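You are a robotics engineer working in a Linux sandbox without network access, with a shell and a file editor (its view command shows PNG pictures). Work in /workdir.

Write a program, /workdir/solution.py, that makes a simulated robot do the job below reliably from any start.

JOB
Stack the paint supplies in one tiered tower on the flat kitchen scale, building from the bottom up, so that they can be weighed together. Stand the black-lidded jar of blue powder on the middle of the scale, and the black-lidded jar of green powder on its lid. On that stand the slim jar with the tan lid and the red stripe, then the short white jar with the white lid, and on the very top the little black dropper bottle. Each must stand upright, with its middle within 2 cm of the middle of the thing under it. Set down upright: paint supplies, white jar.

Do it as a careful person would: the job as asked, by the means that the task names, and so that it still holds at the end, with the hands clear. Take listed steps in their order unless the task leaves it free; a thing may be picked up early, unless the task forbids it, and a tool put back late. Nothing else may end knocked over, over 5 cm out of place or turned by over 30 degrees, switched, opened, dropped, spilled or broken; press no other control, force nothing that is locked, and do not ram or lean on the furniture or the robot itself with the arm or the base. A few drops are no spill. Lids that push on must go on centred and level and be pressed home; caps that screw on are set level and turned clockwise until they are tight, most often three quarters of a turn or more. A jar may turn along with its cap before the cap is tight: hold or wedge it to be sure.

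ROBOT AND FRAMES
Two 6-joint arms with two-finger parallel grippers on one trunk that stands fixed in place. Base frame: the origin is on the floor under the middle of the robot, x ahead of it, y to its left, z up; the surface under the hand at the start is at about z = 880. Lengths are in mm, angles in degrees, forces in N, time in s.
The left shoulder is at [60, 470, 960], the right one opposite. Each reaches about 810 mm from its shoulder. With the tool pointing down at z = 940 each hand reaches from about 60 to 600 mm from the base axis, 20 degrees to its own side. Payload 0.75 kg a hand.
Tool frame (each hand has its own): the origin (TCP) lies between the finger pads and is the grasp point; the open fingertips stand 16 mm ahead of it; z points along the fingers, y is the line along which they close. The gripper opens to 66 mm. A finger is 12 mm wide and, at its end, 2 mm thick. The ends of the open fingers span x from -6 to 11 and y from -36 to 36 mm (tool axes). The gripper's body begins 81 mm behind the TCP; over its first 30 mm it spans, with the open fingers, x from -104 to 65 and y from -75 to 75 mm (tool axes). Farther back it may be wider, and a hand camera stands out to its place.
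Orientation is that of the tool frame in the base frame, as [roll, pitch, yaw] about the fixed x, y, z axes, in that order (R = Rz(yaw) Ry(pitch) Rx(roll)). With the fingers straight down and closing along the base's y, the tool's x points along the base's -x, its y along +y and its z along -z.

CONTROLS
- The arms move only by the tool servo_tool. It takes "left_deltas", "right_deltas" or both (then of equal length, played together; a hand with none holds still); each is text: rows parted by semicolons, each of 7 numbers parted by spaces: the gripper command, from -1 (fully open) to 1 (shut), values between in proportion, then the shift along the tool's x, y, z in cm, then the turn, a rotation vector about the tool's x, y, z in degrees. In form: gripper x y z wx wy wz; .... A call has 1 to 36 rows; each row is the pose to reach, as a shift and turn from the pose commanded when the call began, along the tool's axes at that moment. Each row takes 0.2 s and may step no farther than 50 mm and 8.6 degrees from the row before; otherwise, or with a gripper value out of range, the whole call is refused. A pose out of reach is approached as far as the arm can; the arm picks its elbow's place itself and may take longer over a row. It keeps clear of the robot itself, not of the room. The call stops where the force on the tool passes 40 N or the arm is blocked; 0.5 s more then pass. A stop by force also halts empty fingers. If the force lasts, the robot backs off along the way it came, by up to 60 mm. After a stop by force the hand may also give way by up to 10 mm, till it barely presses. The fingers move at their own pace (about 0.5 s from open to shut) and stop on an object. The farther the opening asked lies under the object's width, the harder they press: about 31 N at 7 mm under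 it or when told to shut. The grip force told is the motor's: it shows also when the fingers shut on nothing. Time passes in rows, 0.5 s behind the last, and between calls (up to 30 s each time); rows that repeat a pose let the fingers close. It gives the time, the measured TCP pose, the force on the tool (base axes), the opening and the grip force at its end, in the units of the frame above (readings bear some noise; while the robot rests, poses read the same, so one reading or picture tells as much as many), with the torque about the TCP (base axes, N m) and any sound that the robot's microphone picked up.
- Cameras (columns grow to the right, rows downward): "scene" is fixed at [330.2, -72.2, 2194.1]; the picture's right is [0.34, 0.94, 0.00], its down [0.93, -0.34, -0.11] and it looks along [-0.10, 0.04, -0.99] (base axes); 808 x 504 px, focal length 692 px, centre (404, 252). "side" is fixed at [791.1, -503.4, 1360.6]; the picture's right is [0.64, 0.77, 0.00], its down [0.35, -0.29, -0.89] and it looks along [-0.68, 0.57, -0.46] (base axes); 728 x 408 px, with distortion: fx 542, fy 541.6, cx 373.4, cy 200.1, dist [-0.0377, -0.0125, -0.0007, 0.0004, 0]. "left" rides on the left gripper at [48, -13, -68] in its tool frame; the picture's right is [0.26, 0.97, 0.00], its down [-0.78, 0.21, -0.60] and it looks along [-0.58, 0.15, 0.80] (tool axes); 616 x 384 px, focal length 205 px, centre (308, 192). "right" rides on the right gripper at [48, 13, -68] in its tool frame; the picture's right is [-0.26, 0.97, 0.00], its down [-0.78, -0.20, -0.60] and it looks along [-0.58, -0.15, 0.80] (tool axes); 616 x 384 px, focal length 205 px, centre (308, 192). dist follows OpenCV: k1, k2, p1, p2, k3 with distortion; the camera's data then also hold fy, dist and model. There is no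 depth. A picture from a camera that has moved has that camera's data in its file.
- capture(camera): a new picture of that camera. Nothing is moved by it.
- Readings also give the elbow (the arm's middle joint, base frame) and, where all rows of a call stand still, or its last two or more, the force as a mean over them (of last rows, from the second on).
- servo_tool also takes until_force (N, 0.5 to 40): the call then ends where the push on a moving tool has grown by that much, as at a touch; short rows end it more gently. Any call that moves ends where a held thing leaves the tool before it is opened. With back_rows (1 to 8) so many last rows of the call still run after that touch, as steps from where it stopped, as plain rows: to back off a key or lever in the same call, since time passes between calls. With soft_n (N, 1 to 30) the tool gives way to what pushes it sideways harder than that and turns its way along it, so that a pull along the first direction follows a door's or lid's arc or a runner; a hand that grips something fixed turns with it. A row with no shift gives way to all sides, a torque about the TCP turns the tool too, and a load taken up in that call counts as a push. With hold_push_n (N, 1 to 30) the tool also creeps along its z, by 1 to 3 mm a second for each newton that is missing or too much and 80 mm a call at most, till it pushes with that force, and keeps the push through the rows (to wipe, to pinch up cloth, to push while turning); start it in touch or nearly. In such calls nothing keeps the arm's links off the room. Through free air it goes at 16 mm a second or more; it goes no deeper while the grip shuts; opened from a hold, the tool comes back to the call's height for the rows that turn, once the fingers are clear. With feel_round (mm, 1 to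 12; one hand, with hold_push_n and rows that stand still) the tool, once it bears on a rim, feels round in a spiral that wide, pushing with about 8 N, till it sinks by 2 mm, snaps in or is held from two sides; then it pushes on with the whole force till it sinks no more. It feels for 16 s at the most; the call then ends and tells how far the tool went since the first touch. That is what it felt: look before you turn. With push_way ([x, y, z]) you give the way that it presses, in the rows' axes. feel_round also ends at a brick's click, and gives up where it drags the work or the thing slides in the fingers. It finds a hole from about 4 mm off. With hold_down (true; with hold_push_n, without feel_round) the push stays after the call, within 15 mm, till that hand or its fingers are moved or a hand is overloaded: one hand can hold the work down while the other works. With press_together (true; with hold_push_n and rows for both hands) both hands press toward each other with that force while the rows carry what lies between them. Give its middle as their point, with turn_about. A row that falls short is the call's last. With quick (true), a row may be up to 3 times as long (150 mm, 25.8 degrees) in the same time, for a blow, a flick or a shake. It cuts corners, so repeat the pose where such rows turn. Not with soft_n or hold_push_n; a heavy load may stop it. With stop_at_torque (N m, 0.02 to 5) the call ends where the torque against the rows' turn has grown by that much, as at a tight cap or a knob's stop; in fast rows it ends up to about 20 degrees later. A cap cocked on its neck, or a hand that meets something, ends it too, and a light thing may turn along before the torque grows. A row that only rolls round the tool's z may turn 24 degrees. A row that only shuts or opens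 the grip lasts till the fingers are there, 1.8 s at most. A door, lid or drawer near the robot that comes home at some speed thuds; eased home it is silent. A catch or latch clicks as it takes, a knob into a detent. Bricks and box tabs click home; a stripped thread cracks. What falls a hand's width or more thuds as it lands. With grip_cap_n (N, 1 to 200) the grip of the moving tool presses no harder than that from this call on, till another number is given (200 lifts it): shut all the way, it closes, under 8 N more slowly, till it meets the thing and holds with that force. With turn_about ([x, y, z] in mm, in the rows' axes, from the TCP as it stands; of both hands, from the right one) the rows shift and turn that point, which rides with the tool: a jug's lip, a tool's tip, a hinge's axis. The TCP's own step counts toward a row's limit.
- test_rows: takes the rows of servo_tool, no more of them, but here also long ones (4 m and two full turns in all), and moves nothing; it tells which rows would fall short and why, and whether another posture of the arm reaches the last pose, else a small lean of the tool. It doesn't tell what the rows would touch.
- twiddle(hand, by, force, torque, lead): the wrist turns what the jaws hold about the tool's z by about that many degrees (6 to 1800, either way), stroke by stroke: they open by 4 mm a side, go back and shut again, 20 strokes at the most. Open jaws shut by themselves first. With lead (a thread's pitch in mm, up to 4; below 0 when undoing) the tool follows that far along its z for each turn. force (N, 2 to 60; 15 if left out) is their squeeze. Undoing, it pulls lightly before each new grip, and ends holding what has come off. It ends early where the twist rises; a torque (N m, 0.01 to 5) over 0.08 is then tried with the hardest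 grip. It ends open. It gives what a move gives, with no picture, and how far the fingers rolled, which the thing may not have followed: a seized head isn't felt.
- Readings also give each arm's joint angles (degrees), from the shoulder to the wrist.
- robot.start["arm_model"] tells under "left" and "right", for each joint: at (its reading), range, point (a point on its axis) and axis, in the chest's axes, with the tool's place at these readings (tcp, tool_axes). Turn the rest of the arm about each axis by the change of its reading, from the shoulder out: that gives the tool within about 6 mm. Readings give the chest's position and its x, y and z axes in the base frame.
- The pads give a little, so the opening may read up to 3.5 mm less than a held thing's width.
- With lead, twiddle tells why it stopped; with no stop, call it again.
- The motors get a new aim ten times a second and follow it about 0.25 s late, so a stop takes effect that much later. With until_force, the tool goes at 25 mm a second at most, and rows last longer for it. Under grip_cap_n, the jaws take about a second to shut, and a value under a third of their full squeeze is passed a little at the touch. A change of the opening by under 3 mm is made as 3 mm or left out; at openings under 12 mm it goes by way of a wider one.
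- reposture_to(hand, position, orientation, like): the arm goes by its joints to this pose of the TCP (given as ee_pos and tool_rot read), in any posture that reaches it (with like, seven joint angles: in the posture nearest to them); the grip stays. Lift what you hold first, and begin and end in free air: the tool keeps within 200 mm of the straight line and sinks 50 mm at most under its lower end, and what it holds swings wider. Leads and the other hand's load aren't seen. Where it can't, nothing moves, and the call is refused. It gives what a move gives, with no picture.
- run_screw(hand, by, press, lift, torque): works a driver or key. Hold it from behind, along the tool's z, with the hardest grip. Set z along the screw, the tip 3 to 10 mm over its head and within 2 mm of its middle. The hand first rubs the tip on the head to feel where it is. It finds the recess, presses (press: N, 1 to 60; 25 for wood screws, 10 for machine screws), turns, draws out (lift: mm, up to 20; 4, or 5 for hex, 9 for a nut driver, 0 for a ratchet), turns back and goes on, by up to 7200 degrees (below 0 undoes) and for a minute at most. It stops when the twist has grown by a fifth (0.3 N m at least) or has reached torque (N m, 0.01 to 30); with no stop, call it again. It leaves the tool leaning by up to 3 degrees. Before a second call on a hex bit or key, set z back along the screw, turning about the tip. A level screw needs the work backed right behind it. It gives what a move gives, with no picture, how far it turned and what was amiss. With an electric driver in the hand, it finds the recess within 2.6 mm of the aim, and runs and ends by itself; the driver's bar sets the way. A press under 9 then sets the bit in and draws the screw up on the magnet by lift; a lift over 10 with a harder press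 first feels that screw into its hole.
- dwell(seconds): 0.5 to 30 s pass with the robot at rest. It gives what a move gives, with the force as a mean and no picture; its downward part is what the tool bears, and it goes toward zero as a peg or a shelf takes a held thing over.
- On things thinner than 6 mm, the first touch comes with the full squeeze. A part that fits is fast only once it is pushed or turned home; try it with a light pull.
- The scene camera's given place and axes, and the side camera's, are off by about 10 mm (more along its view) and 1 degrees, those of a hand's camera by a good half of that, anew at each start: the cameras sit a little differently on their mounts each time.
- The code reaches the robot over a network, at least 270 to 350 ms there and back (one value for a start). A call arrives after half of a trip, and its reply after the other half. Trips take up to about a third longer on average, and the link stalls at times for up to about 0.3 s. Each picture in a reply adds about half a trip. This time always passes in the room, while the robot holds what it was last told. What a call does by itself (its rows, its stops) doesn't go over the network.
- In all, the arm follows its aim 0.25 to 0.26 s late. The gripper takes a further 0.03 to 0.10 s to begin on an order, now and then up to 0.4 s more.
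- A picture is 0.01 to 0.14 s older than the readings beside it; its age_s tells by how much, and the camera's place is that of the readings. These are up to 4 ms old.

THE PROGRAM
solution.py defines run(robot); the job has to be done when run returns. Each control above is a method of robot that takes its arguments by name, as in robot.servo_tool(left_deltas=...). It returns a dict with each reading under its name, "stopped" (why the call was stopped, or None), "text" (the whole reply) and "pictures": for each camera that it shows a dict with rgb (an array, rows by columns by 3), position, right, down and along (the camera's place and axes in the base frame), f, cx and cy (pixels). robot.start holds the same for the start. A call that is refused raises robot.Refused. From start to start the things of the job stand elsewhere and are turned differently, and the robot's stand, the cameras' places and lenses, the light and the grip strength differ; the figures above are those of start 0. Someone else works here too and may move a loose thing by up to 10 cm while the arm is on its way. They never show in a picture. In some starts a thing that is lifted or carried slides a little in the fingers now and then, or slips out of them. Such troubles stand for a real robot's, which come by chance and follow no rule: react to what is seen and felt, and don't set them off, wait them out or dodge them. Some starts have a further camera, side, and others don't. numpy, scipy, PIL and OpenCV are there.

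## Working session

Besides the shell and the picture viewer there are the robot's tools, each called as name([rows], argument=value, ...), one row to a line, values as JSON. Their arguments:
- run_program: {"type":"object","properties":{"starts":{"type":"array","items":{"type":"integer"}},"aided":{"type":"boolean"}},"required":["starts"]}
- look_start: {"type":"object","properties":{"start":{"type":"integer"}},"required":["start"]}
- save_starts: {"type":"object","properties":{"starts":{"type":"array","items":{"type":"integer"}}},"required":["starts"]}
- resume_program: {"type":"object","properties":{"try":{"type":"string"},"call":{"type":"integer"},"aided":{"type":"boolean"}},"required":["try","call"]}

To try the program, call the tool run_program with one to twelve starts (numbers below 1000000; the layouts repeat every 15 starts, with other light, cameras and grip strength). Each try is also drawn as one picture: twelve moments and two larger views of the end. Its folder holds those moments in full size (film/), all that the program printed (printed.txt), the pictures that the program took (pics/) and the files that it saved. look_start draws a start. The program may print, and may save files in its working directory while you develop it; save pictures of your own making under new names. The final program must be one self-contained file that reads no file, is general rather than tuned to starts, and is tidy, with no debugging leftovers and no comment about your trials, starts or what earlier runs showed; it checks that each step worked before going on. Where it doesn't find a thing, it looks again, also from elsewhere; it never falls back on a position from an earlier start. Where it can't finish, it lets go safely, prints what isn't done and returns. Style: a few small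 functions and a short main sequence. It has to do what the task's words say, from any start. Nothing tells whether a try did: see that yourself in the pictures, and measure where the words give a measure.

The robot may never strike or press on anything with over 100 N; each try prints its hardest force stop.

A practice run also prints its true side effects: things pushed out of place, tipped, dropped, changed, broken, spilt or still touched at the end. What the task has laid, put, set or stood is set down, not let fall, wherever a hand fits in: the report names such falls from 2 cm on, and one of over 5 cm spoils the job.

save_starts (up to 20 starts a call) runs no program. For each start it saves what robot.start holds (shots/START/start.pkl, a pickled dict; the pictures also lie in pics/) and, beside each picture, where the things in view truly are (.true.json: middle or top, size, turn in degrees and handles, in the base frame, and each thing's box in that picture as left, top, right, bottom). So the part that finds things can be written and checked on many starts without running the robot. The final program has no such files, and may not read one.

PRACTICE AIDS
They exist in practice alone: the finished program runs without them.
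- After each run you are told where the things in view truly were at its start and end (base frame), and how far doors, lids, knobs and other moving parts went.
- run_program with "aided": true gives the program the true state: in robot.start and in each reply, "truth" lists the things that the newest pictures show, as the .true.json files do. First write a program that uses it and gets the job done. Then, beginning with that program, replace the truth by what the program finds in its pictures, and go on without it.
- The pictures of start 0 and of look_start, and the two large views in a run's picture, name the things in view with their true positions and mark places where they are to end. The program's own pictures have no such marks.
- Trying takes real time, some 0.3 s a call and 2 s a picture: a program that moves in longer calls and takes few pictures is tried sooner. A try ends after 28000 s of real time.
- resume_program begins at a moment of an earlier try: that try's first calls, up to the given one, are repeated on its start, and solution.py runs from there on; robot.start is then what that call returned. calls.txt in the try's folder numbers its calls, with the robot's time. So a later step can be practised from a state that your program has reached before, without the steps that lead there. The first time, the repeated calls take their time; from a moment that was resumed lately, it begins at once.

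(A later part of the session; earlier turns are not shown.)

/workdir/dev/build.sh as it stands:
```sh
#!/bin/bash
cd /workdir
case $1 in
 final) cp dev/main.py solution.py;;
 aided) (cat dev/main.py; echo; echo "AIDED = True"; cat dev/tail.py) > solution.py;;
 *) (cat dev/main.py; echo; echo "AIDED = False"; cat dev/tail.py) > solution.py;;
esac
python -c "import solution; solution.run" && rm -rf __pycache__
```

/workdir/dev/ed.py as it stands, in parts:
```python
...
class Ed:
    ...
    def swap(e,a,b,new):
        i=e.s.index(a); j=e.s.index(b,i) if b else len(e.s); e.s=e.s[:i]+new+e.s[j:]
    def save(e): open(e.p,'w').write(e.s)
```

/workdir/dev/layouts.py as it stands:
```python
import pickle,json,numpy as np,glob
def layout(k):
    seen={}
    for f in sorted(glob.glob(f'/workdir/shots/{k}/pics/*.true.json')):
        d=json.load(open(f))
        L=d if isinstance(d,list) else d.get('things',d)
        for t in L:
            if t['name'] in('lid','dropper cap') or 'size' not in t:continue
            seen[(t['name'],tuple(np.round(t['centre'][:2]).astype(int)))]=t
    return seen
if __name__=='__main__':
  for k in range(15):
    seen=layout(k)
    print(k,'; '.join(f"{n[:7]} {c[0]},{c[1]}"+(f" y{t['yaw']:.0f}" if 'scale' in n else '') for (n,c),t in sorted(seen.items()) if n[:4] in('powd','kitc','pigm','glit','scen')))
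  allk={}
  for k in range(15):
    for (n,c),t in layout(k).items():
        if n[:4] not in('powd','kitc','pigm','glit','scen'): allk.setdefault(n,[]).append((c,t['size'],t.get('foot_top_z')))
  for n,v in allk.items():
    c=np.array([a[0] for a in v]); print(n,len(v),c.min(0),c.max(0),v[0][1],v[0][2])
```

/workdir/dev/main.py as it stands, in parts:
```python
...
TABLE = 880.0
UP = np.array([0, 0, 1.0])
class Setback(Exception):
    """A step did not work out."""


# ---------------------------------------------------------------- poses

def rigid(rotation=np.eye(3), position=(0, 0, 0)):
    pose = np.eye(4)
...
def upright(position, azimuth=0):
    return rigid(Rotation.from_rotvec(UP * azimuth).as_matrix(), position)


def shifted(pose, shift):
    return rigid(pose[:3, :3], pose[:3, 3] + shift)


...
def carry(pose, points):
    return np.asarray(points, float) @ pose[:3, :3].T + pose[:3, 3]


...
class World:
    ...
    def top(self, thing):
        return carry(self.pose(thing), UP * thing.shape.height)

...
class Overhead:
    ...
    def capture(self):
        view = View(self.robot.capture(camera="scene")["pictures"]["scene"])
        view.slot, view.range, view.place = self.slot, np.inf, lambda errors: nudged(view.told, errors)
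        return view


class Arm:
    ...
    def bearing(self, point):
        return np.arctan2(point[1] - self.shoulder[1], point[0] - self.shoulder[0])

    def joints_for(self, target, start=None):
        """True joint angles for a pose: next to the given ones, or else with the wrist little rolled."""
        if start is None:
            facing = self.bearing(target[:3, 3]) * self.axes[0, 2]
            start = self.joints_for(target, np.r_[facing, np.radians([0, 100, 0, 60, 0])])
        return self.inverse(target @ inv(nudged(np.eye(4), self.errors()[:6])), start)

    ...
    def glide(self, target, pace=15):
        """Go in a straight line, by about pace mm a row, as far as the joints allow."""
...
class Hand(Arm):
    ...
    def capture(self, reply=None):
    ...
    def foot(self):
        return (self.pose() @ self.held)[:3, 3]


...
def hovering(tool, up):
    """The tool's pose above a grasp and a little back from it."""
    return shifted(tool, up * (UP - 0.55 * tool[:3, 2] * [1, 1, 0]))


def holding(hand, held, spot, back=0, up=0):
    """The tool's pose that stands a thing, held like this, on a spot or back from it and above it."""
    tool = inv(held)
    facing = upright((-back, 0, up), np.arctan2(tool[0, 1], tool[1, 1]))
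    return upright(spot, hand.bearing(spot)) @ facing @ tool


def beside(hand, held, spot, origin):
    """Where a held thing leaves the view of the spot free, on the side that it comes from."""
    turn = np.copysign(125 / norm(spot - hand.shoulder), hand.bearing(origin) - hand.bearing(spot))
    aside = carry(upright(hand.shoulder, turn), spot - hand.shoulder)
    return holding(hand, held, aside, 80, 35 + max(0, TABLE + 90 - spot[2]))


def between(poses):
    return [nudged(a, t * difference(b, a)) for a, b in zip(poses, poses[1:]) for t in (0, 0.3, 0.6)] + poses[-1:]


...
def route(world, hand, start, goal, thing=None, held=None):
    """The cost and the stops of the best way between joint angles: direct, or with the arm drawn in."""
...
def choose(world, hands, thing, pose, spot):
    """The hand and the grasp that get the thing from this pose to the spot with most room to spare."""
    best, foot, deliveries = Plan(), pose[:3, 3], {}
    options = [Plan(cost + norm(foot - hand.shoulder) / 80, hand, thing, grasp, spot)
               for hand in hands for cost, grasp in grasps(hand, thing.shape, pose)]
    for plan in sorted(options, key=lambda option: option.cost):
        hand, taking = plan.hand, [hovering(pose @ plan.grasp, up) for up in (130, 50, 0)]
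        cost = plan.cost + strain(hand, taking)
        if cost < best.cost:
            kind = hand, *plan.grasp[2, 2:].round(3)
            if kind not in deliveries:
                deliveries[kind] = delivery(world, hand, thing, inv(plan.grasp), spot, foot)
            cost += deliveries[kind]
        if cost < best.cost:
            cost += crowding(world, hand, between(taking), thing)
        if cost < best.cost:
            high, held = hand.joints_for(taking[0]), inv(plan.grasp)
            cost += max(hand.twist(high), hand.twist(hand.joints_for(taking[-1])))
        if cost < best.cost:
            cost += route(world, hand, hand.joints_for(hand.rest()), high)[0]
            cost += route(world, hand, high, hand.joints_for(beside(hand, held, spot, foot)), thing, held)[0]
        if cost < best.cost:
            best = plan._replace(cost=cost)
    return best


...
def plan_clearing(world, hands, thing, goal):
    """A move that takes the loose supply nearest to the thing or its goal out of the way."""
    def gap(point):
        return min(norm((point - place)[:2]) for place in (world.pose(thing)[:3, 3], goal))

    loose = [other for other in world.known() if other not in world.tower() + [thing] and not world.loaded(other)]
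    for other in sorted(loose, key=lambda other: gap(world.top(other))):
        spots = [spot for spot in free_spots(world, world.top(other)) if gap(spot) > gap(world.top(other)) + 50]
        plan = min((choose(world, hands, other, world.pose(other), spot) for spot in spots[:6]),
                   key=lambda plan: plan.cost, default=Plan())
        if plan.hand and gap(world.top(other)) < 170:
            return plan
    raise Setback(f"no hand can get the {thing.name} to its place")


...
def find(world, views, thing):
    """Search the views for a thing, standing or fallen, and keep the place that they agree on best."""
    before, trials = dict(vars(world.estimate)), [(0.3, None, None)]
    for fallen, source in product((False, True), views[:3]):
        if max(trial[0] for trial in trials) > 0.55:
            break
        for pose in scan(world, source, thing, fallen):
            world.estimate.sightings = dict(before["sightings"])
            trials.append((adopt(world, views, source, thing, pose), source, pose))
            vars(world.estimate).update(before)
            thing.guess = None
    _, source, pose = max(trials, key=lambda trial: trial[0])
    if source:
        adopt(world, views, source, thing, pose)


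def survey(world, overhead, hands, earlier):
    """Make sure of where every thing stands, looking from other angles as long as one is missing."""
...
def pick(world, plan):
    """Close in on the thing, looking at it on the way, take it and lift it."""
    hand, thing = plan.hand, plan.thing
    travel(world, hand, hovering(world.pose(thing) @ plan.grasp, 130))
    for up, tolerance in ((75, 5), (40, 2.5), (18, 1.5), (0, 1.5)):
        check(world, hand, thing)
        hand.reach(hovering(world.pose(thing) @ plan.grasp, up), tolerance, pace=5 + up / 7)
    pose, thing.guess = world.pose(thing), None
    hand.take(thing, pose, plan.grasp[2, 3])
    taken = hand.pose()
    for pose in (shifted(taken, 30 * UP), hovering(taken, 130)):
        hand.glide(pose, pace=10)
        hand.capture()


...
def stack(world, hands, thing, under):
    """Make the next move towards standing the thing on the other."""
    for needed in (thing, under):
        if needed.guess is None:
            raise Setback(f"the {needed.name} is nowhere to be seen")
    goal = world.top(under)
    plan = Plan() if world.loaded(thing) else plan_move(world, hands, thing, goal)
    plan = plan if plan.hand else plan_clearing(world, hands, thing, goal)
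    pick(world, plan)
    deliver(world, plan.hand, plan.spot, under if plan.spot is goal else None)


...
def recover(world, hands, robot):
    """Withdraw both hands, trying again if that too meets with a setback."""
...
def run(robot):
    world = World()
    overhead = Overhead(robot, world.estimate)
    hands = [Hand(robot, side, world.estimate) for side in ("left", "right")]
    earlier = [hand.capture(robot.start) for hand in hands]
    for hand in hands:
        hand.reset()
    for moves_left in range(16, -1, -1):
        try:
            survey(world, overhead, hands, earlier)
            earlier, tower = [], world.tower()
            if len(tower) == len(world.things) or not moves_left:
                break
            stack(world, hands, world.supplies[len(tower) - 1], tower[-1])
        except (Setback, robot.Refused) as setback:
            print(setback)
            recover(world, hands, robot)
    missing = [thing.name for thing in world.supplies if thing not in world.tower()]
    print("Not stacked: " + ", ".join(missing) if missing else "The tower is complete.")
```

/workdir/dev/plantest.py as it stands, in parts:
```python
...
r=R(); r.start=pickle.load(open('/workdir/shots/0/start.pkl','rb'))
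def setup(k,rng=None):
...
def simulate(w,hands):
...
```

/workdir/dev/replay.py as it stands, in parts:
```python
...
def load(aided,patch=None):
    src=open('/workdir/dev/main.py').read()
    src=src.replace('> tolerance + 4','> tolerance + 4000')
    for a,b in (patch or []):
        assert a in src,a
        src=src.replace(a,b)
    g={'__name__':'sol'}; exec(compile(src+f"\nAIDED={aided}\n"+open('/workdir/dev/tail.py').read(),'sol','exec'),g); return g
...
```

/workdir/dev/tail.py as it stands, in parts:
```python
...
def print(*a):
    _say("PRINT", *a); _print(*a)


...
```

```bash
cd /workdir && grep -E "FIND|PLAN|PRINT|NEG|hold slim|stopped" runs/014_start14/trace.txt | cut -c1-210 | head -60; grep -E "FIND|PLAN|PRINT|NEG" runs/014_start7/trace.txt | cut -c1-190
```

```text
[5] FIND blue powder jar err [ 7.3  6.4 -0. ] tilt 0 7 [(1.45, 0, '', [255, 117, 880]), (1.17, 0, '', [281, 97, 880]), (0.17, 0, '', [429, -240, 880])]
[5] FIND green powder jar err [-0.3 -2.   0. ] tilt 0 7 [(1.13, 0, '', [423, -241, 880]), (0.91, 0, '', [431, -230, 880]), (-1.0, 0, '', [439, -221, 880])]
[5] FIND kitchen scale err [ 4.1 -3.8 -0.1] tilt 0 7 [(1.0, 0, '', [409, -56, 880]), (-1.0, 0, '', [407, -92, 880]), (-1.0, 0, '', [313, -250, 880])]
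[5] FIND slim jar err [ 1.  -2.3  0.1] tilt 0 8 [(1.29, 0, '', [260, -187, 880]), (-1.0, 0, '', [474, -148, 898]), (-1.0, 0, '', [473, 105, 880])]
[5] FIND white jar err [ 6.2 -1.5  0.1] tilt 0 8 [(1.48, 0, '', [468, 119, 880]), (0.19, 0, '', [440, -225, 880]), (-0.41, 0, '', [279, -173, 880])]
[5] FIND dropper bottle err [6.8 1.1 0. ] tilt 0 8 [(0.8, 0, '', [406, 233, 880]), (0.77, 0, '', [418, 220, 880]), (-0.13, 0, '', [355, 25, 898])]
[5] PLAN blue powder jar left cost 6.1 height 44 tilt 50 q [ 63.   -3.1 131.6   0.   11.6  -0.5] spot [406.6 -63.9 897.8]   offs []
[36] PLAN green powder jar right cost 6.6 height 44 tilt 50 q [ 33.1  -0.2 127.7  -2.7  12.5   2.9] spot [407.  -67.5 986.9]   offs [3.8]
[68] PLAN slim jar right cost 5.4 height 46 tilt 50 q [ 54.8 -14.1 142.1  -0.3  12.4   0.3] spot [ 407.4  -67.2 1075.6]   offs [4.  2.8]
[79]   hold slim ja open=38.0 s=0.66 foot [ 260.8 -185.2  880.2] in [29.3  0.  35.1] lean [-0.1 -0.1] err [-0.2 -3.2  0.2] tilt 0
[81]   hold slim ja open=38.0 s=0.52 foot [ 259.  -185.   907.5] in [29.2 -0.1 35.2] lean [0.4 0.2] err [-1.  -3.   0.5] tilt 1
[82] stopped stopped in row 9 (right hand): the held thing left the tool; the comma
[82] PRINT the right hand's move ended early: stopped in row 9 (right hand): the held thing left the tool; the commanded pose is now the measured one
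[92] FIND slim jar NOT 34 [(-0.19, 0, 'L', [196, -161, 900]), (-0.76, 1, 'L', [658, 446, 900]), (-0.81, 0, 'L', [597, 445, 900])]
[97] FIND slim jar NOT 34 [(0.21, 2, 'L', [617, -169, 900]), (0.01, 2, '', [581, -82, 880]), (-0.02, 2, '', [677, -222, 880])]
[102]   sight left white j NEG s=0.27 chi=-1.0 d=527 miss [0.3 2.7 2.2] err [ 5.1 -4.3  0.3] tilt 0
[102] FIND slim jar NOT 34 [(0.27, 2, 'L', [612, -176, 900]), (0.02, 2, 'L', [608, -143, 900]), (-0.18, 0, 'L', [196, -162, 900])]
[107]   sight left white j NEG s=0.28 chi=-1.0 d=528 miss [0.3 2.1 1. ] err [ 5.4 -4.7  0.3] tilt 0
[107] FIND slim jar NOT 34 [(-0.19, 0, 'L', [195, -163, 900]), (-0.51, 1, 'L', [647, 393, 900]), (-0.76, 1, 'L', [531, 388, 900])]
[109] PRINT the slim jar is nowhere to be seen
[118] FIND slim jar NOT 34 [(0.05, 2, 'L', [605, -144, 900]), (-0.17, 0, 'L', [197, -163, 900]), (-0.75, 1, 'L', [658, 444, 900])]
[123] FIND slim jar NOT 34 [(0.17, 2, 'L', [619, -170, 900]), (0.01, 2, '', [673, -226, 880]), (-0.0, 2, '', [584, -83, 880])]
[128]   sight left white j NEG s=0.30 chi=-1.0 d=526 miss [1.2 3.8 1.5] err [ 5.8 -5.4  0.3] tilt 0
[128] FIND slim jar NOT 34 [(0.28, 2, 'L', [614, -178, 900]), (0.1, 2, 'L', [612, -143, 900]), (-0.16, 0, 'L', [197, -163, 900])]
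[133]   sight left white j NEG s=0.28 chi=-1.0 d=527 miss [0.9 3.2 0.8] err [ 6.  -5.6  0.3] tilt 0
[133] FIND slim jar NOT 34 [(0.02, 2, 'L', [558, -194, 900]), (-0.18, 2, '', [586, -95, 880]), (-0.18, 0, 'L', [196, -163, 900])]
[135] PRINT the slim jar is nowhere to be seen
[144] FIND slim jar NOT 34 [(-0.18, 0, 'L', [197, -163, 900]), (-0.52, 1, 'L', [169, -47, 900]), (-0.79, 1, 'L', [660, 444, 900])]
[149] FIND slim jar NOT 34 [(0.2, 2, 'L', [621, -170, 900]), (0.06, 2, 'L', [652, -161, 900]), (-0.01, 2, '', [678, -224, 880])]
[154] FIND slim jar NOT 34 [(0.24, 2, 'L', [613, -179, 900]), (0.07, 2, 'L', [617, -142, 900]), (-0.18, 0, 'L', [198, -163, 900])]
[159] FIND slim jar NOT 34 [(0.07, 2, 'L', [561, -195, 900]), (-0.18, 2, '', [585, -84, 880]), (-0.19, 0, 'L', [198, -165, 900])]
[161] PRINT the slim jar is nowhere to be seen
[170] FIND slim jar NOT 34 [(0.06, 2, 'L', [613, -143, 900]), (-0.17, 1, '', [565, 76, 880]), (-0.17, 0, 'L', [197, -164, 900])]
[175] FIND slim jar NOT 34 [(0.24, 2, 'L', [621, -171, 900]), (0.0, 2, '', [681, -224, 880]), (-0.0, 2, '', [585, -82, 880])]
[180]   sight left white j NEG s=0.25 chi=-1.0 d=529 miss [1.  3.2 0.6] err [ 6.7 -6.5  0.3] tilt 0
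[180] FIND slim jar err [466.7  28.   72.7] tilt 91 35 [(0.32, 2, 'L', [615, -179, 900]), (-0.15, 0, 'L', [197, -164, 900]), (-0.83, 0, 'L', [598, 443, 900])]
[180] PRINT no hand can get the slim jar to its place
[189] PRINT no hand can get the slim jar to its place
[198] PRINT no hand can get the slim jar to its place
[207] PRINT no hand can get the slim jar to its place
[216] PRINT no hand can get the slim jar to its place
[225] PRINT no hand can get the slim jar to its place
[234] PRINT no hand can get the slim jar to its place
[243] PRINT no hand can get the slim jar to its place
[252] PRINT no hand can get the slim jar to its place
[261] PRINT no hand can get the slim jar to its place
[270] PRINT Not stacked: slim jar, white jar, dropper bottle
[5] FIND blue powder jar err [ 5.3  9.1 -0. ] tilt 0 7 [(1.19, 0, '', [426, 258, 880]), (0.45, 0, '', [480, -274, 880]), (-1.0, 0, '', [534, -79, 880])]
[5] FIND green powder jar err [ 5.8 13.8  0. ] tilt 0 7 [(1.44, 0, '', [473, -263, 880]), (-0.01, 0, '', [525, -69, 880]), (-1.0, 0, '', [370, -287, 880])]
[5] FIND kitchen scale err [11.3  8.4 -0. ] tilt 0 7 [(0.93, 0, '', [452, -8, 880]), (0.11, 0, '', [393, -266, 880]), (-0.15, 0, '', [393, 26, 880])]
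[5] FIND slim jar err [ 5.6  8.2 -0. ] tilt 0 8 [(1.12, 0, '', [376, -294, 880]), (-1.0, 0, '', [627, 470, 880]), (-1.0, 0, '', [491, -92, 898])]
[5] FIND white jar err [ 8.2  7.4 -0. ] tilt 0 8 [(1.34, 0, '', [568, 179, 880]), (-0.01, 0, '', [641, 364, 880]), (-1.0, 0, '', [646, 400, 880])]
[5] FIND dropper bottle err [ 8.7  7.7 -0. ] tilt 0 8 [(0.66, 0, '', [509, 289, 880]), (0.19, 0, '', [167, -482, 880]), (0.12, 0, '', [201, 39, 880])]
[5] PLAN blue powder jar left cost 6.3 height 44 tilt 50 q [ 29.9  -2.  130.    1.   12.3  -1.1] spot [455.3 -12.4 897.9]   offs []
[37] PLAN green powder jar right cost 8.8 height 79 tilt 55 q [ 26.1   3.  113.5  -1.5  28.9   1.3] spot [455.2 -15.5 987.1]   offs [3.1]
[70] PLAN slim jar right cost 5.3 height 46 tilt 45 q [ 29.1 -13.3 144.3  -2.    4.7   2. ] spot [ 451.5  -20.1 1075.9]   offs [2.3 3.9]
[113] PLAN white jar left cost 18.4 height 26 tilt 35 q [ 30.5  26.9 100.    2.1  -1.8  -2.4] spot [ 451.2  -22.9 1162.2]   offs [2.7 3.7 3.2]
[151] PLAN dropper bottle left cost 14.8 height 43 tilt 20 q [ 22.8  14.1 131.    0.5 -34.8  -0.5] spot [ 449.9  -22.1 1199.2]   offs [2.7 3.7 3.  2.2]
[185]   sight right white j NEG s=0.25 chi=-1.0 d=489 miss [ 0.1 -1.   1.4] err [ 4.7  1.6 -0.6] tilt 0
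[185] PRINT The tower is complete.
```

View /workdir/runs/014_start14/film.png

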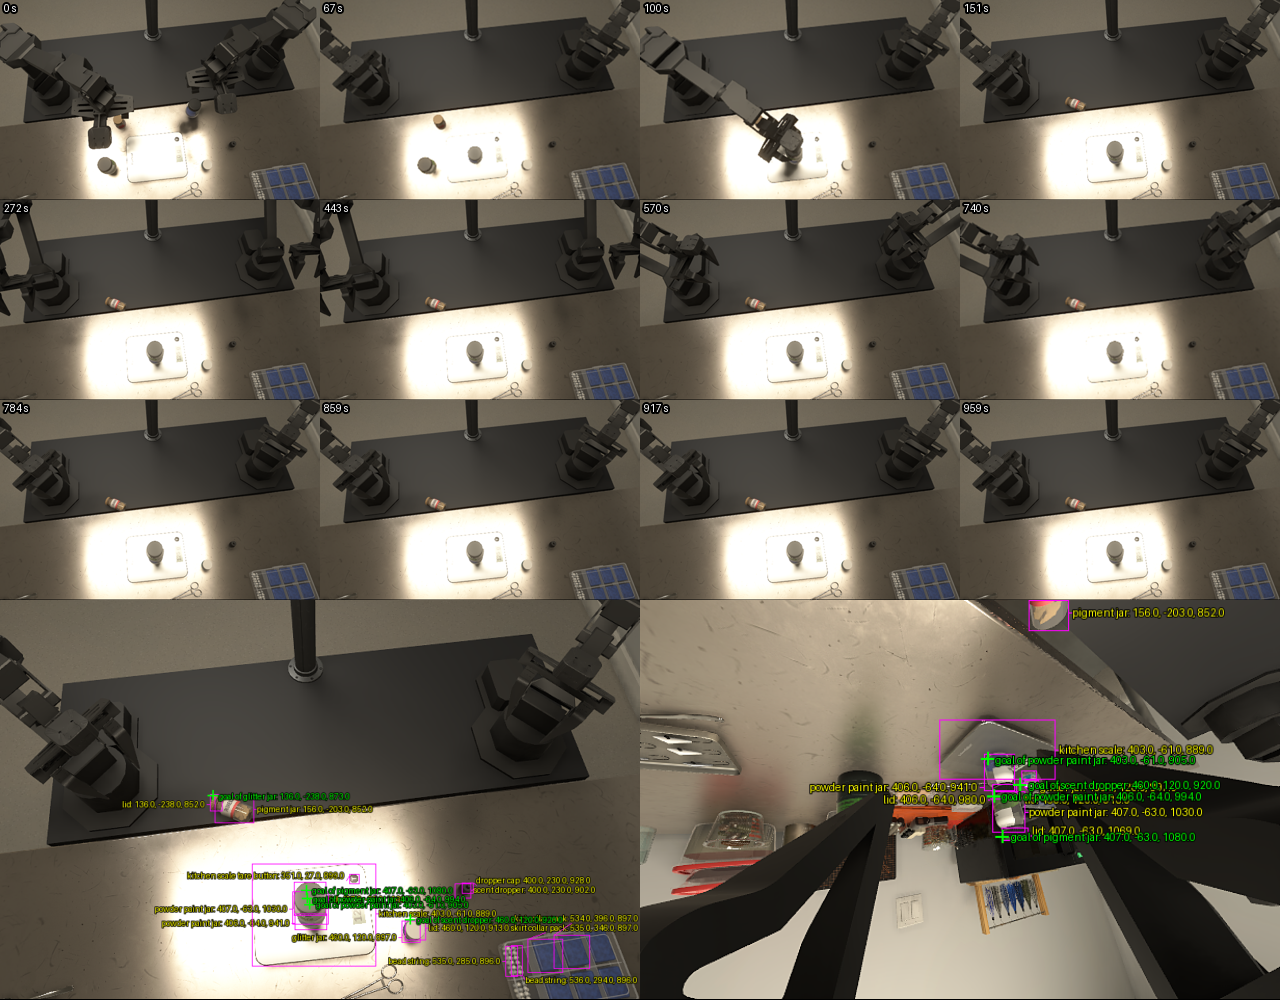

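```bash
cd /workdir && python - <<'E'
import sys; sys.path.insert(0,'dev'); from ed import Ed
e=Ed()
e.rep('''    """A step did not work out."""
''','''    """A step did not work out."""


class Impasse(Setback):
    """There is no step left to try."""
''')
e.rep('raise Setback(f"no hand can get','raise Impasse(f"no hand can get'); e.rep('raise Setback(f"the {needed.name} is nowhere','raise Impasse(f"the {needed.name} is nowhere')
e.rep("    for pose in (shifted(taken, 30 * UP), hovering(taken, 130)):\n        hand.glide(pose, pace=10)\n        hand.capture()\n","    hand.glide(lifted(taken), pace=10)\n    hand.capture()\n")
e.rep("    taken = hand.pose()\n    hand.glide(lifted(taken)","    hand.glide(lifted(hand.pose(), pose[2, 3])")
e.rep('''def holding(hand''','''def lifted(tool, level):
    """The tool's pose straight above a grasp, with a thing from this level clear of those on the table."""
    return shifted(tool, max(TABLE + 110 - level, 25) * UP)


def holding(hand''')
e.swap("def beside(hand","def between(",'''def beside(world, hand, held, spot, origin):
    """Where a held thing leaves the view of the spot free: on the side that it comes from, if that is over the table."""
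    def pose(side):
        aside = carry(upright(hand.shoulder, side * 125 / norm(spot - hand.shoulder)), spot - hand.shoulder)
        return holding(hand, held, aside, 80, 35 + max(0, TABLE + 90 - spot[2]))

    return pose(np.copysign(1, hand.bearing(origin) - hand.bearing(spot)))


''')
e.rep("def beside(world, hand, held, spot, origin):\n    \"\"\"Where a held thing leaves the view of the spot free: on the side that it comes from, if that is over the table.\"\"\"","XXBESIDE")
e.swap("XXBESIDE","def between(",'''def beside(hand, held, spot, origin):
    """Where a held thing leaves the view of the spot free, on the side that it comes from."""
    turn = np.copysign(125 / norm(spot - hand.shoulder), hand.bearing(origin) - hand.bearing(spot))
    aside = carry(upright(hand.shoulder, turn), spot - hand.shoulder)
    return holding(hand, held, aside, 80, 35 + max(0, TABLE + 90 - spot[2]))


''')
e.rep('''            cost += route(world, hand, high, hand.joints_for(beside(hand, held, spot, foot)), thing, held)[0]
''','''            cost += route(world, hand, hand.joints_for(lifted(taking[-1], foot[2])),
                          hand.joints_for(beside(hand, held, spot, foot)), thing, held)[0]
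''')
e.rep("[(0.3, None, None)]","[(0.35, None, None)]")
e.swap("    for moves_left in range(16","    missing = [",'''    patience = 12
    while patience > 0:
        try:
            survey(world, overhead, hands, earlier)
            earlier, tower, patience = [], world.tower(), patience - 0.5
            if len(tower) == len(world.things):
                break
            stack(world, hands, world.supplies[len(tower) - 1], tower[-1])
        except (Setback, robot.Refused) as setback:
            print(setback)
            patience -= 5 if isinstance(setback, Impasse) else 1
            recover(world, hands, robot)
''')
e.save()
E
cat > /tmp/b.py <<'E'
import sys; sys.path.insert(0,'/workdir/dev')
import plantest as P; from main import *; import main
for k in range(15):
    w,hands=P.setup(k); B=main.beside; rec=[]
    T=main.travel
    def travel(world,hand,target):
        if hand.load:
            a=hand.foot(); T(world,hand,target); rec.append('%s %.0f>%.0f'%(hand.load.name[0],a[0],hand.foot()[0]))
        else: T(world,hand,target)
    main.travel=travel; r=P.simulate(w,hands); main.travel=T
    print(k,rec,'scale x %.0f'%w.top(w.scale)[0],r[1]['gap'],r[1]['swings'],'RELAY' in r[0],'NONE' in r[0])
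E
export OMP_NUM_THREADS=1 OPENBLAS_NUM_THREADS=1; python /tmp/b.py
```

```text
0 ['b 292>389', 'g 397>382', 's 271>380', 'w 460>385', 'd 400>384'] scale x 343 47 15 False False
1 ['b 256>435', 'g 322>440', 's 249>267', 'w 460>431', 'd 400>430'] scale x 406 30 15 False False
2 ['b 363>407', 'g 415>424', 's 391>423', 'w 460>403', 'd 400>402'] scale x 380 46 15 False False
3 ['b 306>407', 'g 379>424', 's 259>242', 'w 460>403', 'd 400>402'] scale x 380 47 15 False False
4 ['b 241>241', 'g 354>407', 's 263>406', 'w 460>420', 'd 400>419'] scale x 380 47 15 False False
5 ['b 336>404', 'g 424>402', 's 335>400', 'w 460>400', 'd 400>399'] scale x 364 47 15 False False
6 ['b 276>378', 'g 477>360', 's 346>358', 'w 460>373', 'd 400>372'] scale x 323 44 15 False False
7 ['b 411>475', 'g 464>469', 's 364>468', 'w 560>472', 'd 500>471'] scale x 447 47 15 False False
8 ['b 276>416', 'g 469>416', 's 401>415', 'w 460>412', 'd 400>411'] scale x 380 38 15 False False
9 ['b 271>423', 'g 479>397', 's 318>395', 'w 460>419', 'd 400>418'] scale x 374 47 15 False False
10 ['b 317>332', 'g 386>352', 's 313>350', 'w 460>327', 'd 400>325'] scale x 290 31 15 False False
11 ['b 323>407', 'g 418>424', 's 353>423', 'w 460>403', 'd 400>402'] scale x 380 47 15 False False
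12 ['b 387>440', 'g 494>453', 's 382>452', 'w 510>437', 'd 450>435'] scale x 417 47 15 False False
13 ['b 331>390', 'g 383>378', 's 335>376', 'w 460>386', 'd 400>384'] scale x 341 46 15 False False
14 ['b 242>263', 'g 416>424', 's 262>265', 'w 460>441', 'd 400>440'] scale x 403 47 15 False False
```

```bash
cd /workdir && dev/build.sh dev && cat > dev/sum.py <<'E'
"""short summary of runs: finds, setbacks, negative sightings"""
import sys,re
for run in sys.argv[1:]:
    t=open(run+'/trace.txt').read().split('\n')
    f=[re.search(r'\[\(([-\d.]+)',l).group(1) for l in t if 'FIND' in l][:6]
    print('==',run[5:],'found',*f,'| offs',[l for l in t if 'PLAN' in l][-1].split('offs')[1],'| neg',' '.join('%s%s:%s%s'%(m[1],m[2][0],m[3][:3],m[4][1:]) for l in t for m in [re.match(r'\[(\d+)\] +sight (\w+) (\w+).* NEG s=([\d.]+)',l)] if m)[:200])
    n=0
    for l in t:
        n+='FIND' in l
        if 'PRINT' in l and 'complete' not in l or 'RELAY' in l or 'LYING' in l or 'Error' in l or 'REFUSED' in l or 'FIND' in l and n>6 or 'SABO' in l: print('  ',l[:170])
E
```

```text
(no output)
```

run_program(starts=[20,21,22,23,24,25,26,27])

```text
start 20: the program did not end by itself; ended at 195 s after 114 calls; force stops 0; side effects: glitter jar is still touched; glitter jar/cap is still touched; picture: runs/015_start20/film.png
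truly, at the start (base frame, mm): powder paint jar middle [336.0, 262.0, 923.0], turned 176.0 degrees; kitchen scale middle [364.0, -8.0, 889.0], turned 89.0 degrees; powder paint jar middle [424.0, -168.0, 923.0], turned -165.0 degrees; lid middle [336.0, 262.0, 962.0], turned 176.0 degrees; pigment jar middle [335.0, -220.0, 921.0], turned -170.0 degrees; lid middle [424.0, -168.0, 962.0], turned -165.0 degrees; glitter jar middle [460.0, 170.0, 897.0], turned -90.0 degrees; lid middle [335.0, -220.0, 962.0], turned -170.0 degrees; scent dropper middle [400.0, 280.0, 902.0], turned -90.0 degrees; lid middle [460.0, 170.0, 913.0], turned -90.0 degrees; dropper cap middle [400.0, 280.0, 928.0], turned -90.0 degrees; kitchen scale tare button middle [451.0, 46.0, 899.0], slid to -0.0 (shut 0.0, open 2.0); gas valve knob middle [611.0, -232.0, 1076.0], turned to 90.0 degrees (shut 0.0, open 180.0); igniter button middle [612.0, -269.0, 1096.0], slid to -0.0 (shut 0.0, open 5.0); gas torch middle [619.0, -262.0, 1109.0], turned -75.0 degrees; locking forceps middle [544.0, 42.0, 886.0], turned -76.0 degrees
truly, at the end (base frame, mm): powder paint jar middle [364.0, -10.0, 941.0], turned 155.0 degrees; kitchen scale middle [364.0, -8.0, 889.0], turned 89.0 degrees; powder paint jar middle [364.0, -10.0, 1030.0], turned -147.0 degrees; lid middle [364.0, -10.0, 980.0], turned 155.0 degrees; pigment jar middle [364.0, -13.0, 1118.0], turned -163.0 degrees; lid middle [364.0, -10.0, 1069.0], turned -147.0 degrees; glitter jar middle [360.0, -14.0, 1198.0], turned -114.0 degrees; lid middle [364.0, -13.0, 1159.0], turned -163.0 degrees; scent dropper middle [400.0, 280.0, 902.0], turned -90.0 degrees; lid middle [360.0, -14.0, 1214.0], turned -114.0 degrees; kitchen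 scale tare button middle [451.0, 46.0, 899.0], slid to -0.0 (shut 0.0, open 2.0); gas valve knob middle [611.0, -232.0, 1076.0], turned to 90.0 degrees (shut 0.0, open 180.0); gas torch middle [619.0, -262.0, 1109.0], turned -75.0 degrees; igniter button middle [612.0, -269.0, 1096.0], slid to -0.0 (shut 0.0, open 5.0); locking forceps middle [544.0, 42.0, 886.0], turned -76.0 degrees; forceps ring handle middle [556.0, 64.0, 885.0], turned to 0.0 degrees (shut 0.0, open 24.0)
truly, parts that move: kitchen scale tare button slides from 0 (shut) to 2 (open) mm: -0 at the start, -0 to -0 on the way, -0 at the end; gas valve knob turns from 0 (shut) to 180 (open) degrees: 90 at the start, 90 to 90 on the way, 90 at the end; igniter button slides from 0 (shut) to 5 (open) mm: -0 at the start, -0 to -0 on the way, -0 at the end; forceps ring handle turns from 0 (shut) to 24 (open) degrees: 0 at the start, 0 to 0 on the way, 0 at the end; powder box latch turns from 0 (shut) to 115 (open) degrees: 115 at the start, 115 to 115 on the way, 115 at the end

start 21: the simulator could not run this start; take another

start 22: the program ran to its end; ended at 349 s after 179 calls; force stops 0; side effects: none; picture: runs/015_start22/film.png
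truly, at the start (base frame, mm): powder paint jar middle [411.0, 259.0, 923.0], turned 90.0 degrees; kitchen scale middle [447.0, -19.0, 889.0], turned 23.0 degrees; powder paint jar middle [464.0, -274.0, 923.0], turned 117.0 degrees; lid middle [411.0, 259.0, 962.0], turned 90.0 degrees; pigment jar middle [364.0, -303.0, 921.0], turned 72.0 degrees; lid middle [464.0, -274.0, 962.0], turned 117.0 degrees; glitter jar middle [560.0, 170.0, 897.0], turned -90.0 degrees; lid middle [364.0, -303.0, 962.0], turned 72.0 degrees; scent dropper middle [500.0, 280.0, 902.0], turned -90.0 degrees; lid middle [560.0, 170.0, 913.0], turned -90.0 degrees; dropper cap middle [500.0, 280.0, 928.0], turned -90.0 degrees; kitchen scale tare button middle [531.0, -77.0, 899.0], slid to -0.0 (shut 0.0, open 2.0)
truly, at the end (base frame, mm): powder paint jar middle [446.0, -16.0, 941.0], turned 69.0 degrees; kitchen scale middle [447.0, -19.0, 889.0], turned 23.0 degrees; powder paint jar middle [447.0, -19.0, 1030.0], turned 140.0 degrees; lid middle [446.0, -16.0, 980.0], turned 69.0 degrees; pigment jar middle [450.0, -25.0, 1118.0], turned 92.0 degrees; lid middle [447.0, -19.0, 1069.0], turned 140.0 degrees; glitter jar middle [448.0, -24.0, 1180.0], turned -141.0 degrees; lid middle [450.0, -25.0, 1159.0], turned 92.0 degrees; scent dropper middle [445.0, -23.0, 1223.0], turned -120.0 degrees; lid middle [448.0, -24.0, 1196.0], turned -141.0 degrees; dropper cap middle [445.0, -23.0, 1249.0], turned -120.0 degrees
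truly, parts that move: kitchen scale tare button slides from 0 (shut) to 2 (open) mm: -0 at the start, -0 to -0 on the way, -0 at the end; forceps ring handle turns from 0 (shut) to 24 (open) degrees: 0 at the start, 0 to 0 on the way, 0 at the end; powder box latch turns from 0 (shut) to 115 (open) degrees: 115 at the start, 115 to 115 on the way, 115 at the end; igniter button slides from 0 (shut) to 5 (open) mm: -0 at the start, -0 to -0 on the way, -0 at the end; gas valve knob turns from 0 (shut) to 180 (open) degrees: 90 at the start, 90 to 90 on the way, 90 at the end
The tower is complete.

start 23: the simulator could not run this start; take another

start 24: the program ran to its end; ended at 311 s after 168 calls; force stops 0; side effects: none; picture: runs/015_start24/film.png
truly, at the start (base frame, mm): powder paint jar middle [271.0, 255.0, 923.0], turned -73.0 degrees; kitchen scale middle [374.0, -78.0, 889.0], turned 89.0 degrees; powder paint jar middle [479.0, -251.0, 923.0], turned 157.0 degrees; lid middle [271.0, 255.0, 962.0], turned -73.0 degrees; pigment jar middle [318.0, -290.0, 921.0], turned -91.0 degrees; lid middle [479.0, -251.0, 962.0], turned 157.0 degrees; glitter jar middle [460.0, 120.0, 897.0], turned -90.0 degrees; lid middle [318.0, -290.0, 962.0], turned -91.0 degrees; scent dropper middle [400.0, 230.0, 902.0], turned -90.0 degrees; lid middle [460.0, 120.0, 913.0], turned -90.0 degrees; dropper cap middle [400.0, 230.0, 928.0], turned -90.0 degrees; kitchen scale tare button middle [461.0, -25.0, 899.0], slid to -0.0 (shut 0.0, open 2.0); gas valve knob middle [611.0, -282.0, 1076.0], turned to 90.0 degrees (shut 0.0, open 180.0); locking forceps middle [544.0, -8.0, 886.0], turned -76.0 degrees; bead string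 middle [535.0, 285.0, 896.0], turned -89.0 degrees; igniter button middle [612.0, -319.0, 1096.0], slid to -0.0 (shut 0.0, open 5.0)
truly, at the end (base frame, mm): powder paint jar middle [375.0, -77.0, 941.0], turned -87.0 degrees; kitchen scale middle [374.0, -78.0, 889.0], turned 89.0 degrees; powder paint jar middle [375.0, -76.0, 1030.0], turned -179.0 degrees; lid middle [375.0, -77.0, 980.0], turned -87.0 degrees; pigment jar middle [374.0, -75.0, 1118.0], turned -75.0 degrees; lid middle [375.0, -76.0, 1069.0], turned -179.0 degrees; glitter jar middle [371.0, -76.0, 1180.0], turned -112.0 degrees; lid middle [373.0, -75.0, 1159.0], turned -75.0 degrees; scent dropper middle [366.0, -74.0, 1223.0], turned -115.0 degrees; lid middle [370.0, -76.0, 1196.0], turned -112.0 degrees; dropper cap middle [366.0, -74.0, 1249.0], turned -115.0 degrees; skirt collar pack middle [535.0, 346.0, 897.0], turned -89.0 degrees; bead string middle [536.0, 294.0, 896.0], turned -89.0 degrees; bead string middle [535.0, 285.0, 896.0], turned -89.0 degrees; skirt collar pack middle [534.0, 396.0, 897.0], turned -89.0 degrees; bead string middle [537.0, 299.0, 888.0], turned -89.0 degrees
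truly, parts that move: kitchen scale tare button slides from 0 (shut) to 2 (open) mm: -0 at the start, -0 to -0 on the way, -0 at the end; gas valve knob turns from 0 (shut) to 180 (open) degrees: 90 at the start, 90 to 90 on the way, 90 at the end; igniter button slides from 0 (shut) to 5 (open) mm: -0 at the start, -0 to -0 on the way, -0 at the end; forceps ring handle turns from 0 (shut) to 24 (open) degrees: 0 at the start, 0 to 0 on the way, 0 at the end; powder box latch turns from 0 (shut) to 115 (open) degrees: 115 at the start, 115 to 115 on the way, 115 at the end
The tower is complete.

start 25: the simulator could not run this start; take another

start 26: the program ran to its end; ended at 498 s after 139 calls; force stops 9, the hardest at 40 N; side effects: powder jar is still touched; picture: runs/015_start26/film.png
truly, at the start (base frame, mm): powder paint jar middle [323.0, 368.0, 923.0], turned 105.0 degrees; kitchen scale middle [380.0, 50.0, 889.0], turned -90.0 degrees; powder paint jar middle [418.0, -136.0, 923.0], turned -59.0 degrees; lid middle [323.0, 368.0, 962.0], turned 105.0 degrees; pigment jar middle [353.0, -248.0, 921.0], turned -92.0 degrees; lid middle [418.0, -136.0, 962.0], turned -59.0 degrees; glitter jar middle [460.0, 220.0, 897.0], turned -90.0 degrees; lid middle [353.0, -248.0, 962.0], turned -92.0 degrees; scent dropper middle [400.0, 330.0, 902.0], turned -90.0 degrees; lid middle [460.0, 220.0, 913.0], turned -90.0 degrees; kitchen scale tare button middle [294.0, -5.0, 899.0], slid to -0.0 (shut 0.0, open 2.0); dropper cap middle [400.0, 330.0, 928.0], turned -90.0 degrees; gas valve knob middle [611.0, -182.0, 1076.0], turned to 90.0 degrees (shut 0.0, open 180.0); locking forceps middle [544.0, 92.0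, 886.0], turned -76.0 degrees; igniter button middle [612.0, -219.0, 1096.0], slid to -0.0 (shut 0.0, open 5.0); gas torch middle [619.0, -212.0, 1109.0], turned -75.0 degrees
truly, at the end (base frame, mm): powder paint jar middle [319.0, 346.0, 923.0], turned 109.0 degrees; kitchen scale middle [380.0, 50.0, 889.0], turned -90.0 degrees; powder paint jar middle [418.0, -136.0, 923.0], turned -59.0 degrees; lid middle [319.0, 346.0, 962.0], turned 109.0 degrees; pigment jar middle [353.0, -248.0, 921.0], turned -92.0 degrees; lid middle [418.0, -136.0, 962.0], turned -59.0 degrees; glitter jar middle [460.0, 220.0, 897.0], turned -90.0 degrees; lid middle [353.0, -248.0, 962.0], turned -92.0 degrees; scent dropper middle [400.0, 330.0, 902.0], turned -90.0 degrees; lid middle [460.0, 220.0, 913.0], turned -90.0 degrees; dropper cap middle [400.0, 330.0, 928.0], turned -90.0 degrees; bead string middle [535.0, 385.0, 896.0], turned -89.0 degrees; bead string middle [535.0, 381.0, 888.0], turned -89.0 degrees; bead string middle [536.0, 394.0, 896.0], turned -89.0 degrees; bead string middle [537.0, 390.0, 888.0], turned -89.0 degrees; skirt collar pack middle [535.0, 446.0, 897.0], turned -89.0 degrees
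truly, parts that move: kitchen scale tare button slides from 0 (shut) to 2 (open) mm: -0 at the start, -0 to -0 on the way, -0 at the end; gas valve knob turns from 0 (shut) to 180 (open) degrees: 90 at the start, 90 to 90 on the way, 90 at the end; igniter button slides from 0 (shut) to 5 (open) mm: -0 at the start, -0 to -0 on the way, -0 at the end
the blue powder jar has slid far in the hand
the left hand's move ended early: stopped in row 4 (left hand): the force on the tool passed its limit at 40 N (the readings are from after the stop); the commanded pose is now the measured one
the left hand's move ended early: stopped in row 4 (left hand): the force on the tool passed its limit at 40 N (the readings are from after the stop); the commanded pose is now the measured one
the left hand's move ended early: stopped in row 3 (left hand): the force on the tool passed its limit at 40 N (the readings are from after the stop); the commanded pose is now the measured one
the blue powder jar is nowhere to be seen
the left hand's move ended early: stopped in row 3 (left hand): the force on the tool passed its limit at 40 N (the readings are from after the stop); the commanded pose is now the measured one
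the left hand's move ended early: stopped in row 4 (left hand): the force on the tool passed its limit at 40 N (the readings are from after the stop); the commanded pose is now the measured one
the left hand's move ended early: stopped in row 3 (left hand): the force on the tool passed its limit at 40 N (the readings are from after the stop); the commanded pose is now the measured one
the blue powder jar is nowhere to be seen
the left hand's move ended early: stopped in row 4 (left hand): the force on the tool passed its limit at 40 N (the readings are from after the stop); the commanded pose is now the measured one
the left hand's move ended early: stopped in row 3 (left hand): the force on the tool passed its limit at 40 N (the readings are from after the stop); the commanded pose is now the measured one
the left hand's move ended early: stopped in row 3 (left hand): the force on the tool passed its limit at 40 N (the readings are from after the stop); the commanded pose is now the measured one
Not stacked: blue powder jar, green powder jar, slim jar, white jar, dropper bottle

start 27: the program ran to its end; ended at 299 s after 150 calls; force stops 0; side effects: none; picture: runs/015_start27/film.png
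truly, at the start (base frame, mm): powder paint jar middle [387.0, 363.0, 923.0], turned -49.0 degrees; kitchen scale middle [417.0, 37.0, 889.0], turned -103.0 degrees; powder paint jar middle [494.0, -135.0, 923.0], turned 70.0 degrees; lid middle [387.0, 363.0, 962.0], turned -49.0 degrees; pigment jar middle [382.0, -164.0, 921.0], turned -92.0 degrees; lid middle [494.0, -135.0, 962.0], turned 70.0 degrees; glitter jar middle [510.0, 220.0, 897.0], turned -90.0 degrees; lid middle [382.0, -164.0, 962.0], turned -92.0 degrees; scent dropper middle [450.0, 330.0, 902.0], turned -90.0 degrees; lid middle [510.0, 220.0, 913.0], turned -90.0 degrees; kitchen scale tare button middle [321.0, 2.0, 899.0], slid to -0.0 (shut 0.0, open 2.0); dropper cap middle [450.0, 330.0, 928.0], turned -90.0 degrees; locking forceps middle [594.0, 92.0, 886.0], turned -76.0 degrees; gas valve knob middle [661.0, -182.0, 1076.0], turned to 90.0 degrees (shut 0.0, open 180.0); forceps ring handle middle [606.0, 114.0, 885.0], turned to 0.0 degrees (shut 0.0, open 24.0); igniter button middle [662.0, -219.0, 1096.0], slid to -0.0 (shut 0.0, open 5.0)
truly, at the end (base frame, mm): powder paint jar middle [420.0, 33.0, 941.0], turned -81.0 degrees; kitchen scale middle [417.0, 37.0, 889.0], turned -103.0 degrees; powder paint jar middle [420.0, 33.0, 1030.0], turned 86.0 degrees; lid middle [420.0, 33.0, 980.0], turned -81.0 degrees; pigment jar middle [421.0, 30.0, 1118.0], turned -81.0 degrees; lid middle [420.0, 33.0, 1069.0], turned 86.0 degrees; glitter jar middle [422.0, 30.0, 1180.0], turned -112.0 degrees; lid middle [421.0, 30.0, 1159.0], turned -81.0 degrees; scent dropper middle [450.0, 330.0, 902.0], turned -90.0 degrees; lid middle [422.0, 30.0, 1196.0], turned -112.0 degrees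; dropper cap middle [450.0, 330.0, 928.0], turned -90.0 degrees; kitchen scale tare button middle [321.0, 2.0, 899.0], slid to -0.0 (shut 0.0, open 2.0)
truly, parts that move: kitchen scale tare button slides from 0 (shut) to 2 (open) mm: -0 at the start, -0 to -0 on the way, -0 at the end; gas valve knob turns from 0 (shut) to 180 (open) degrees: 90 at the start, 90 to 90 on the way, 90 at the end; forceps ring handle turns from 0 (shut) to 24 (open) degrees: 0 at the start, 0 to 0 on the way, 0 at the end; igniter button slides from 0 (shut) to 5 (open) mm: -0 at the start, -0 to -0 on the way, -0 at the end; powder box latch turns from 0 (shut) to 115 (open) degrees: 115 at the start, 115 to 115 on the way, 115 at the end
no hand can get the dropper bottle to its place
no hand can get the dropper bottle to its place
Not stacked: dropper bottle
```

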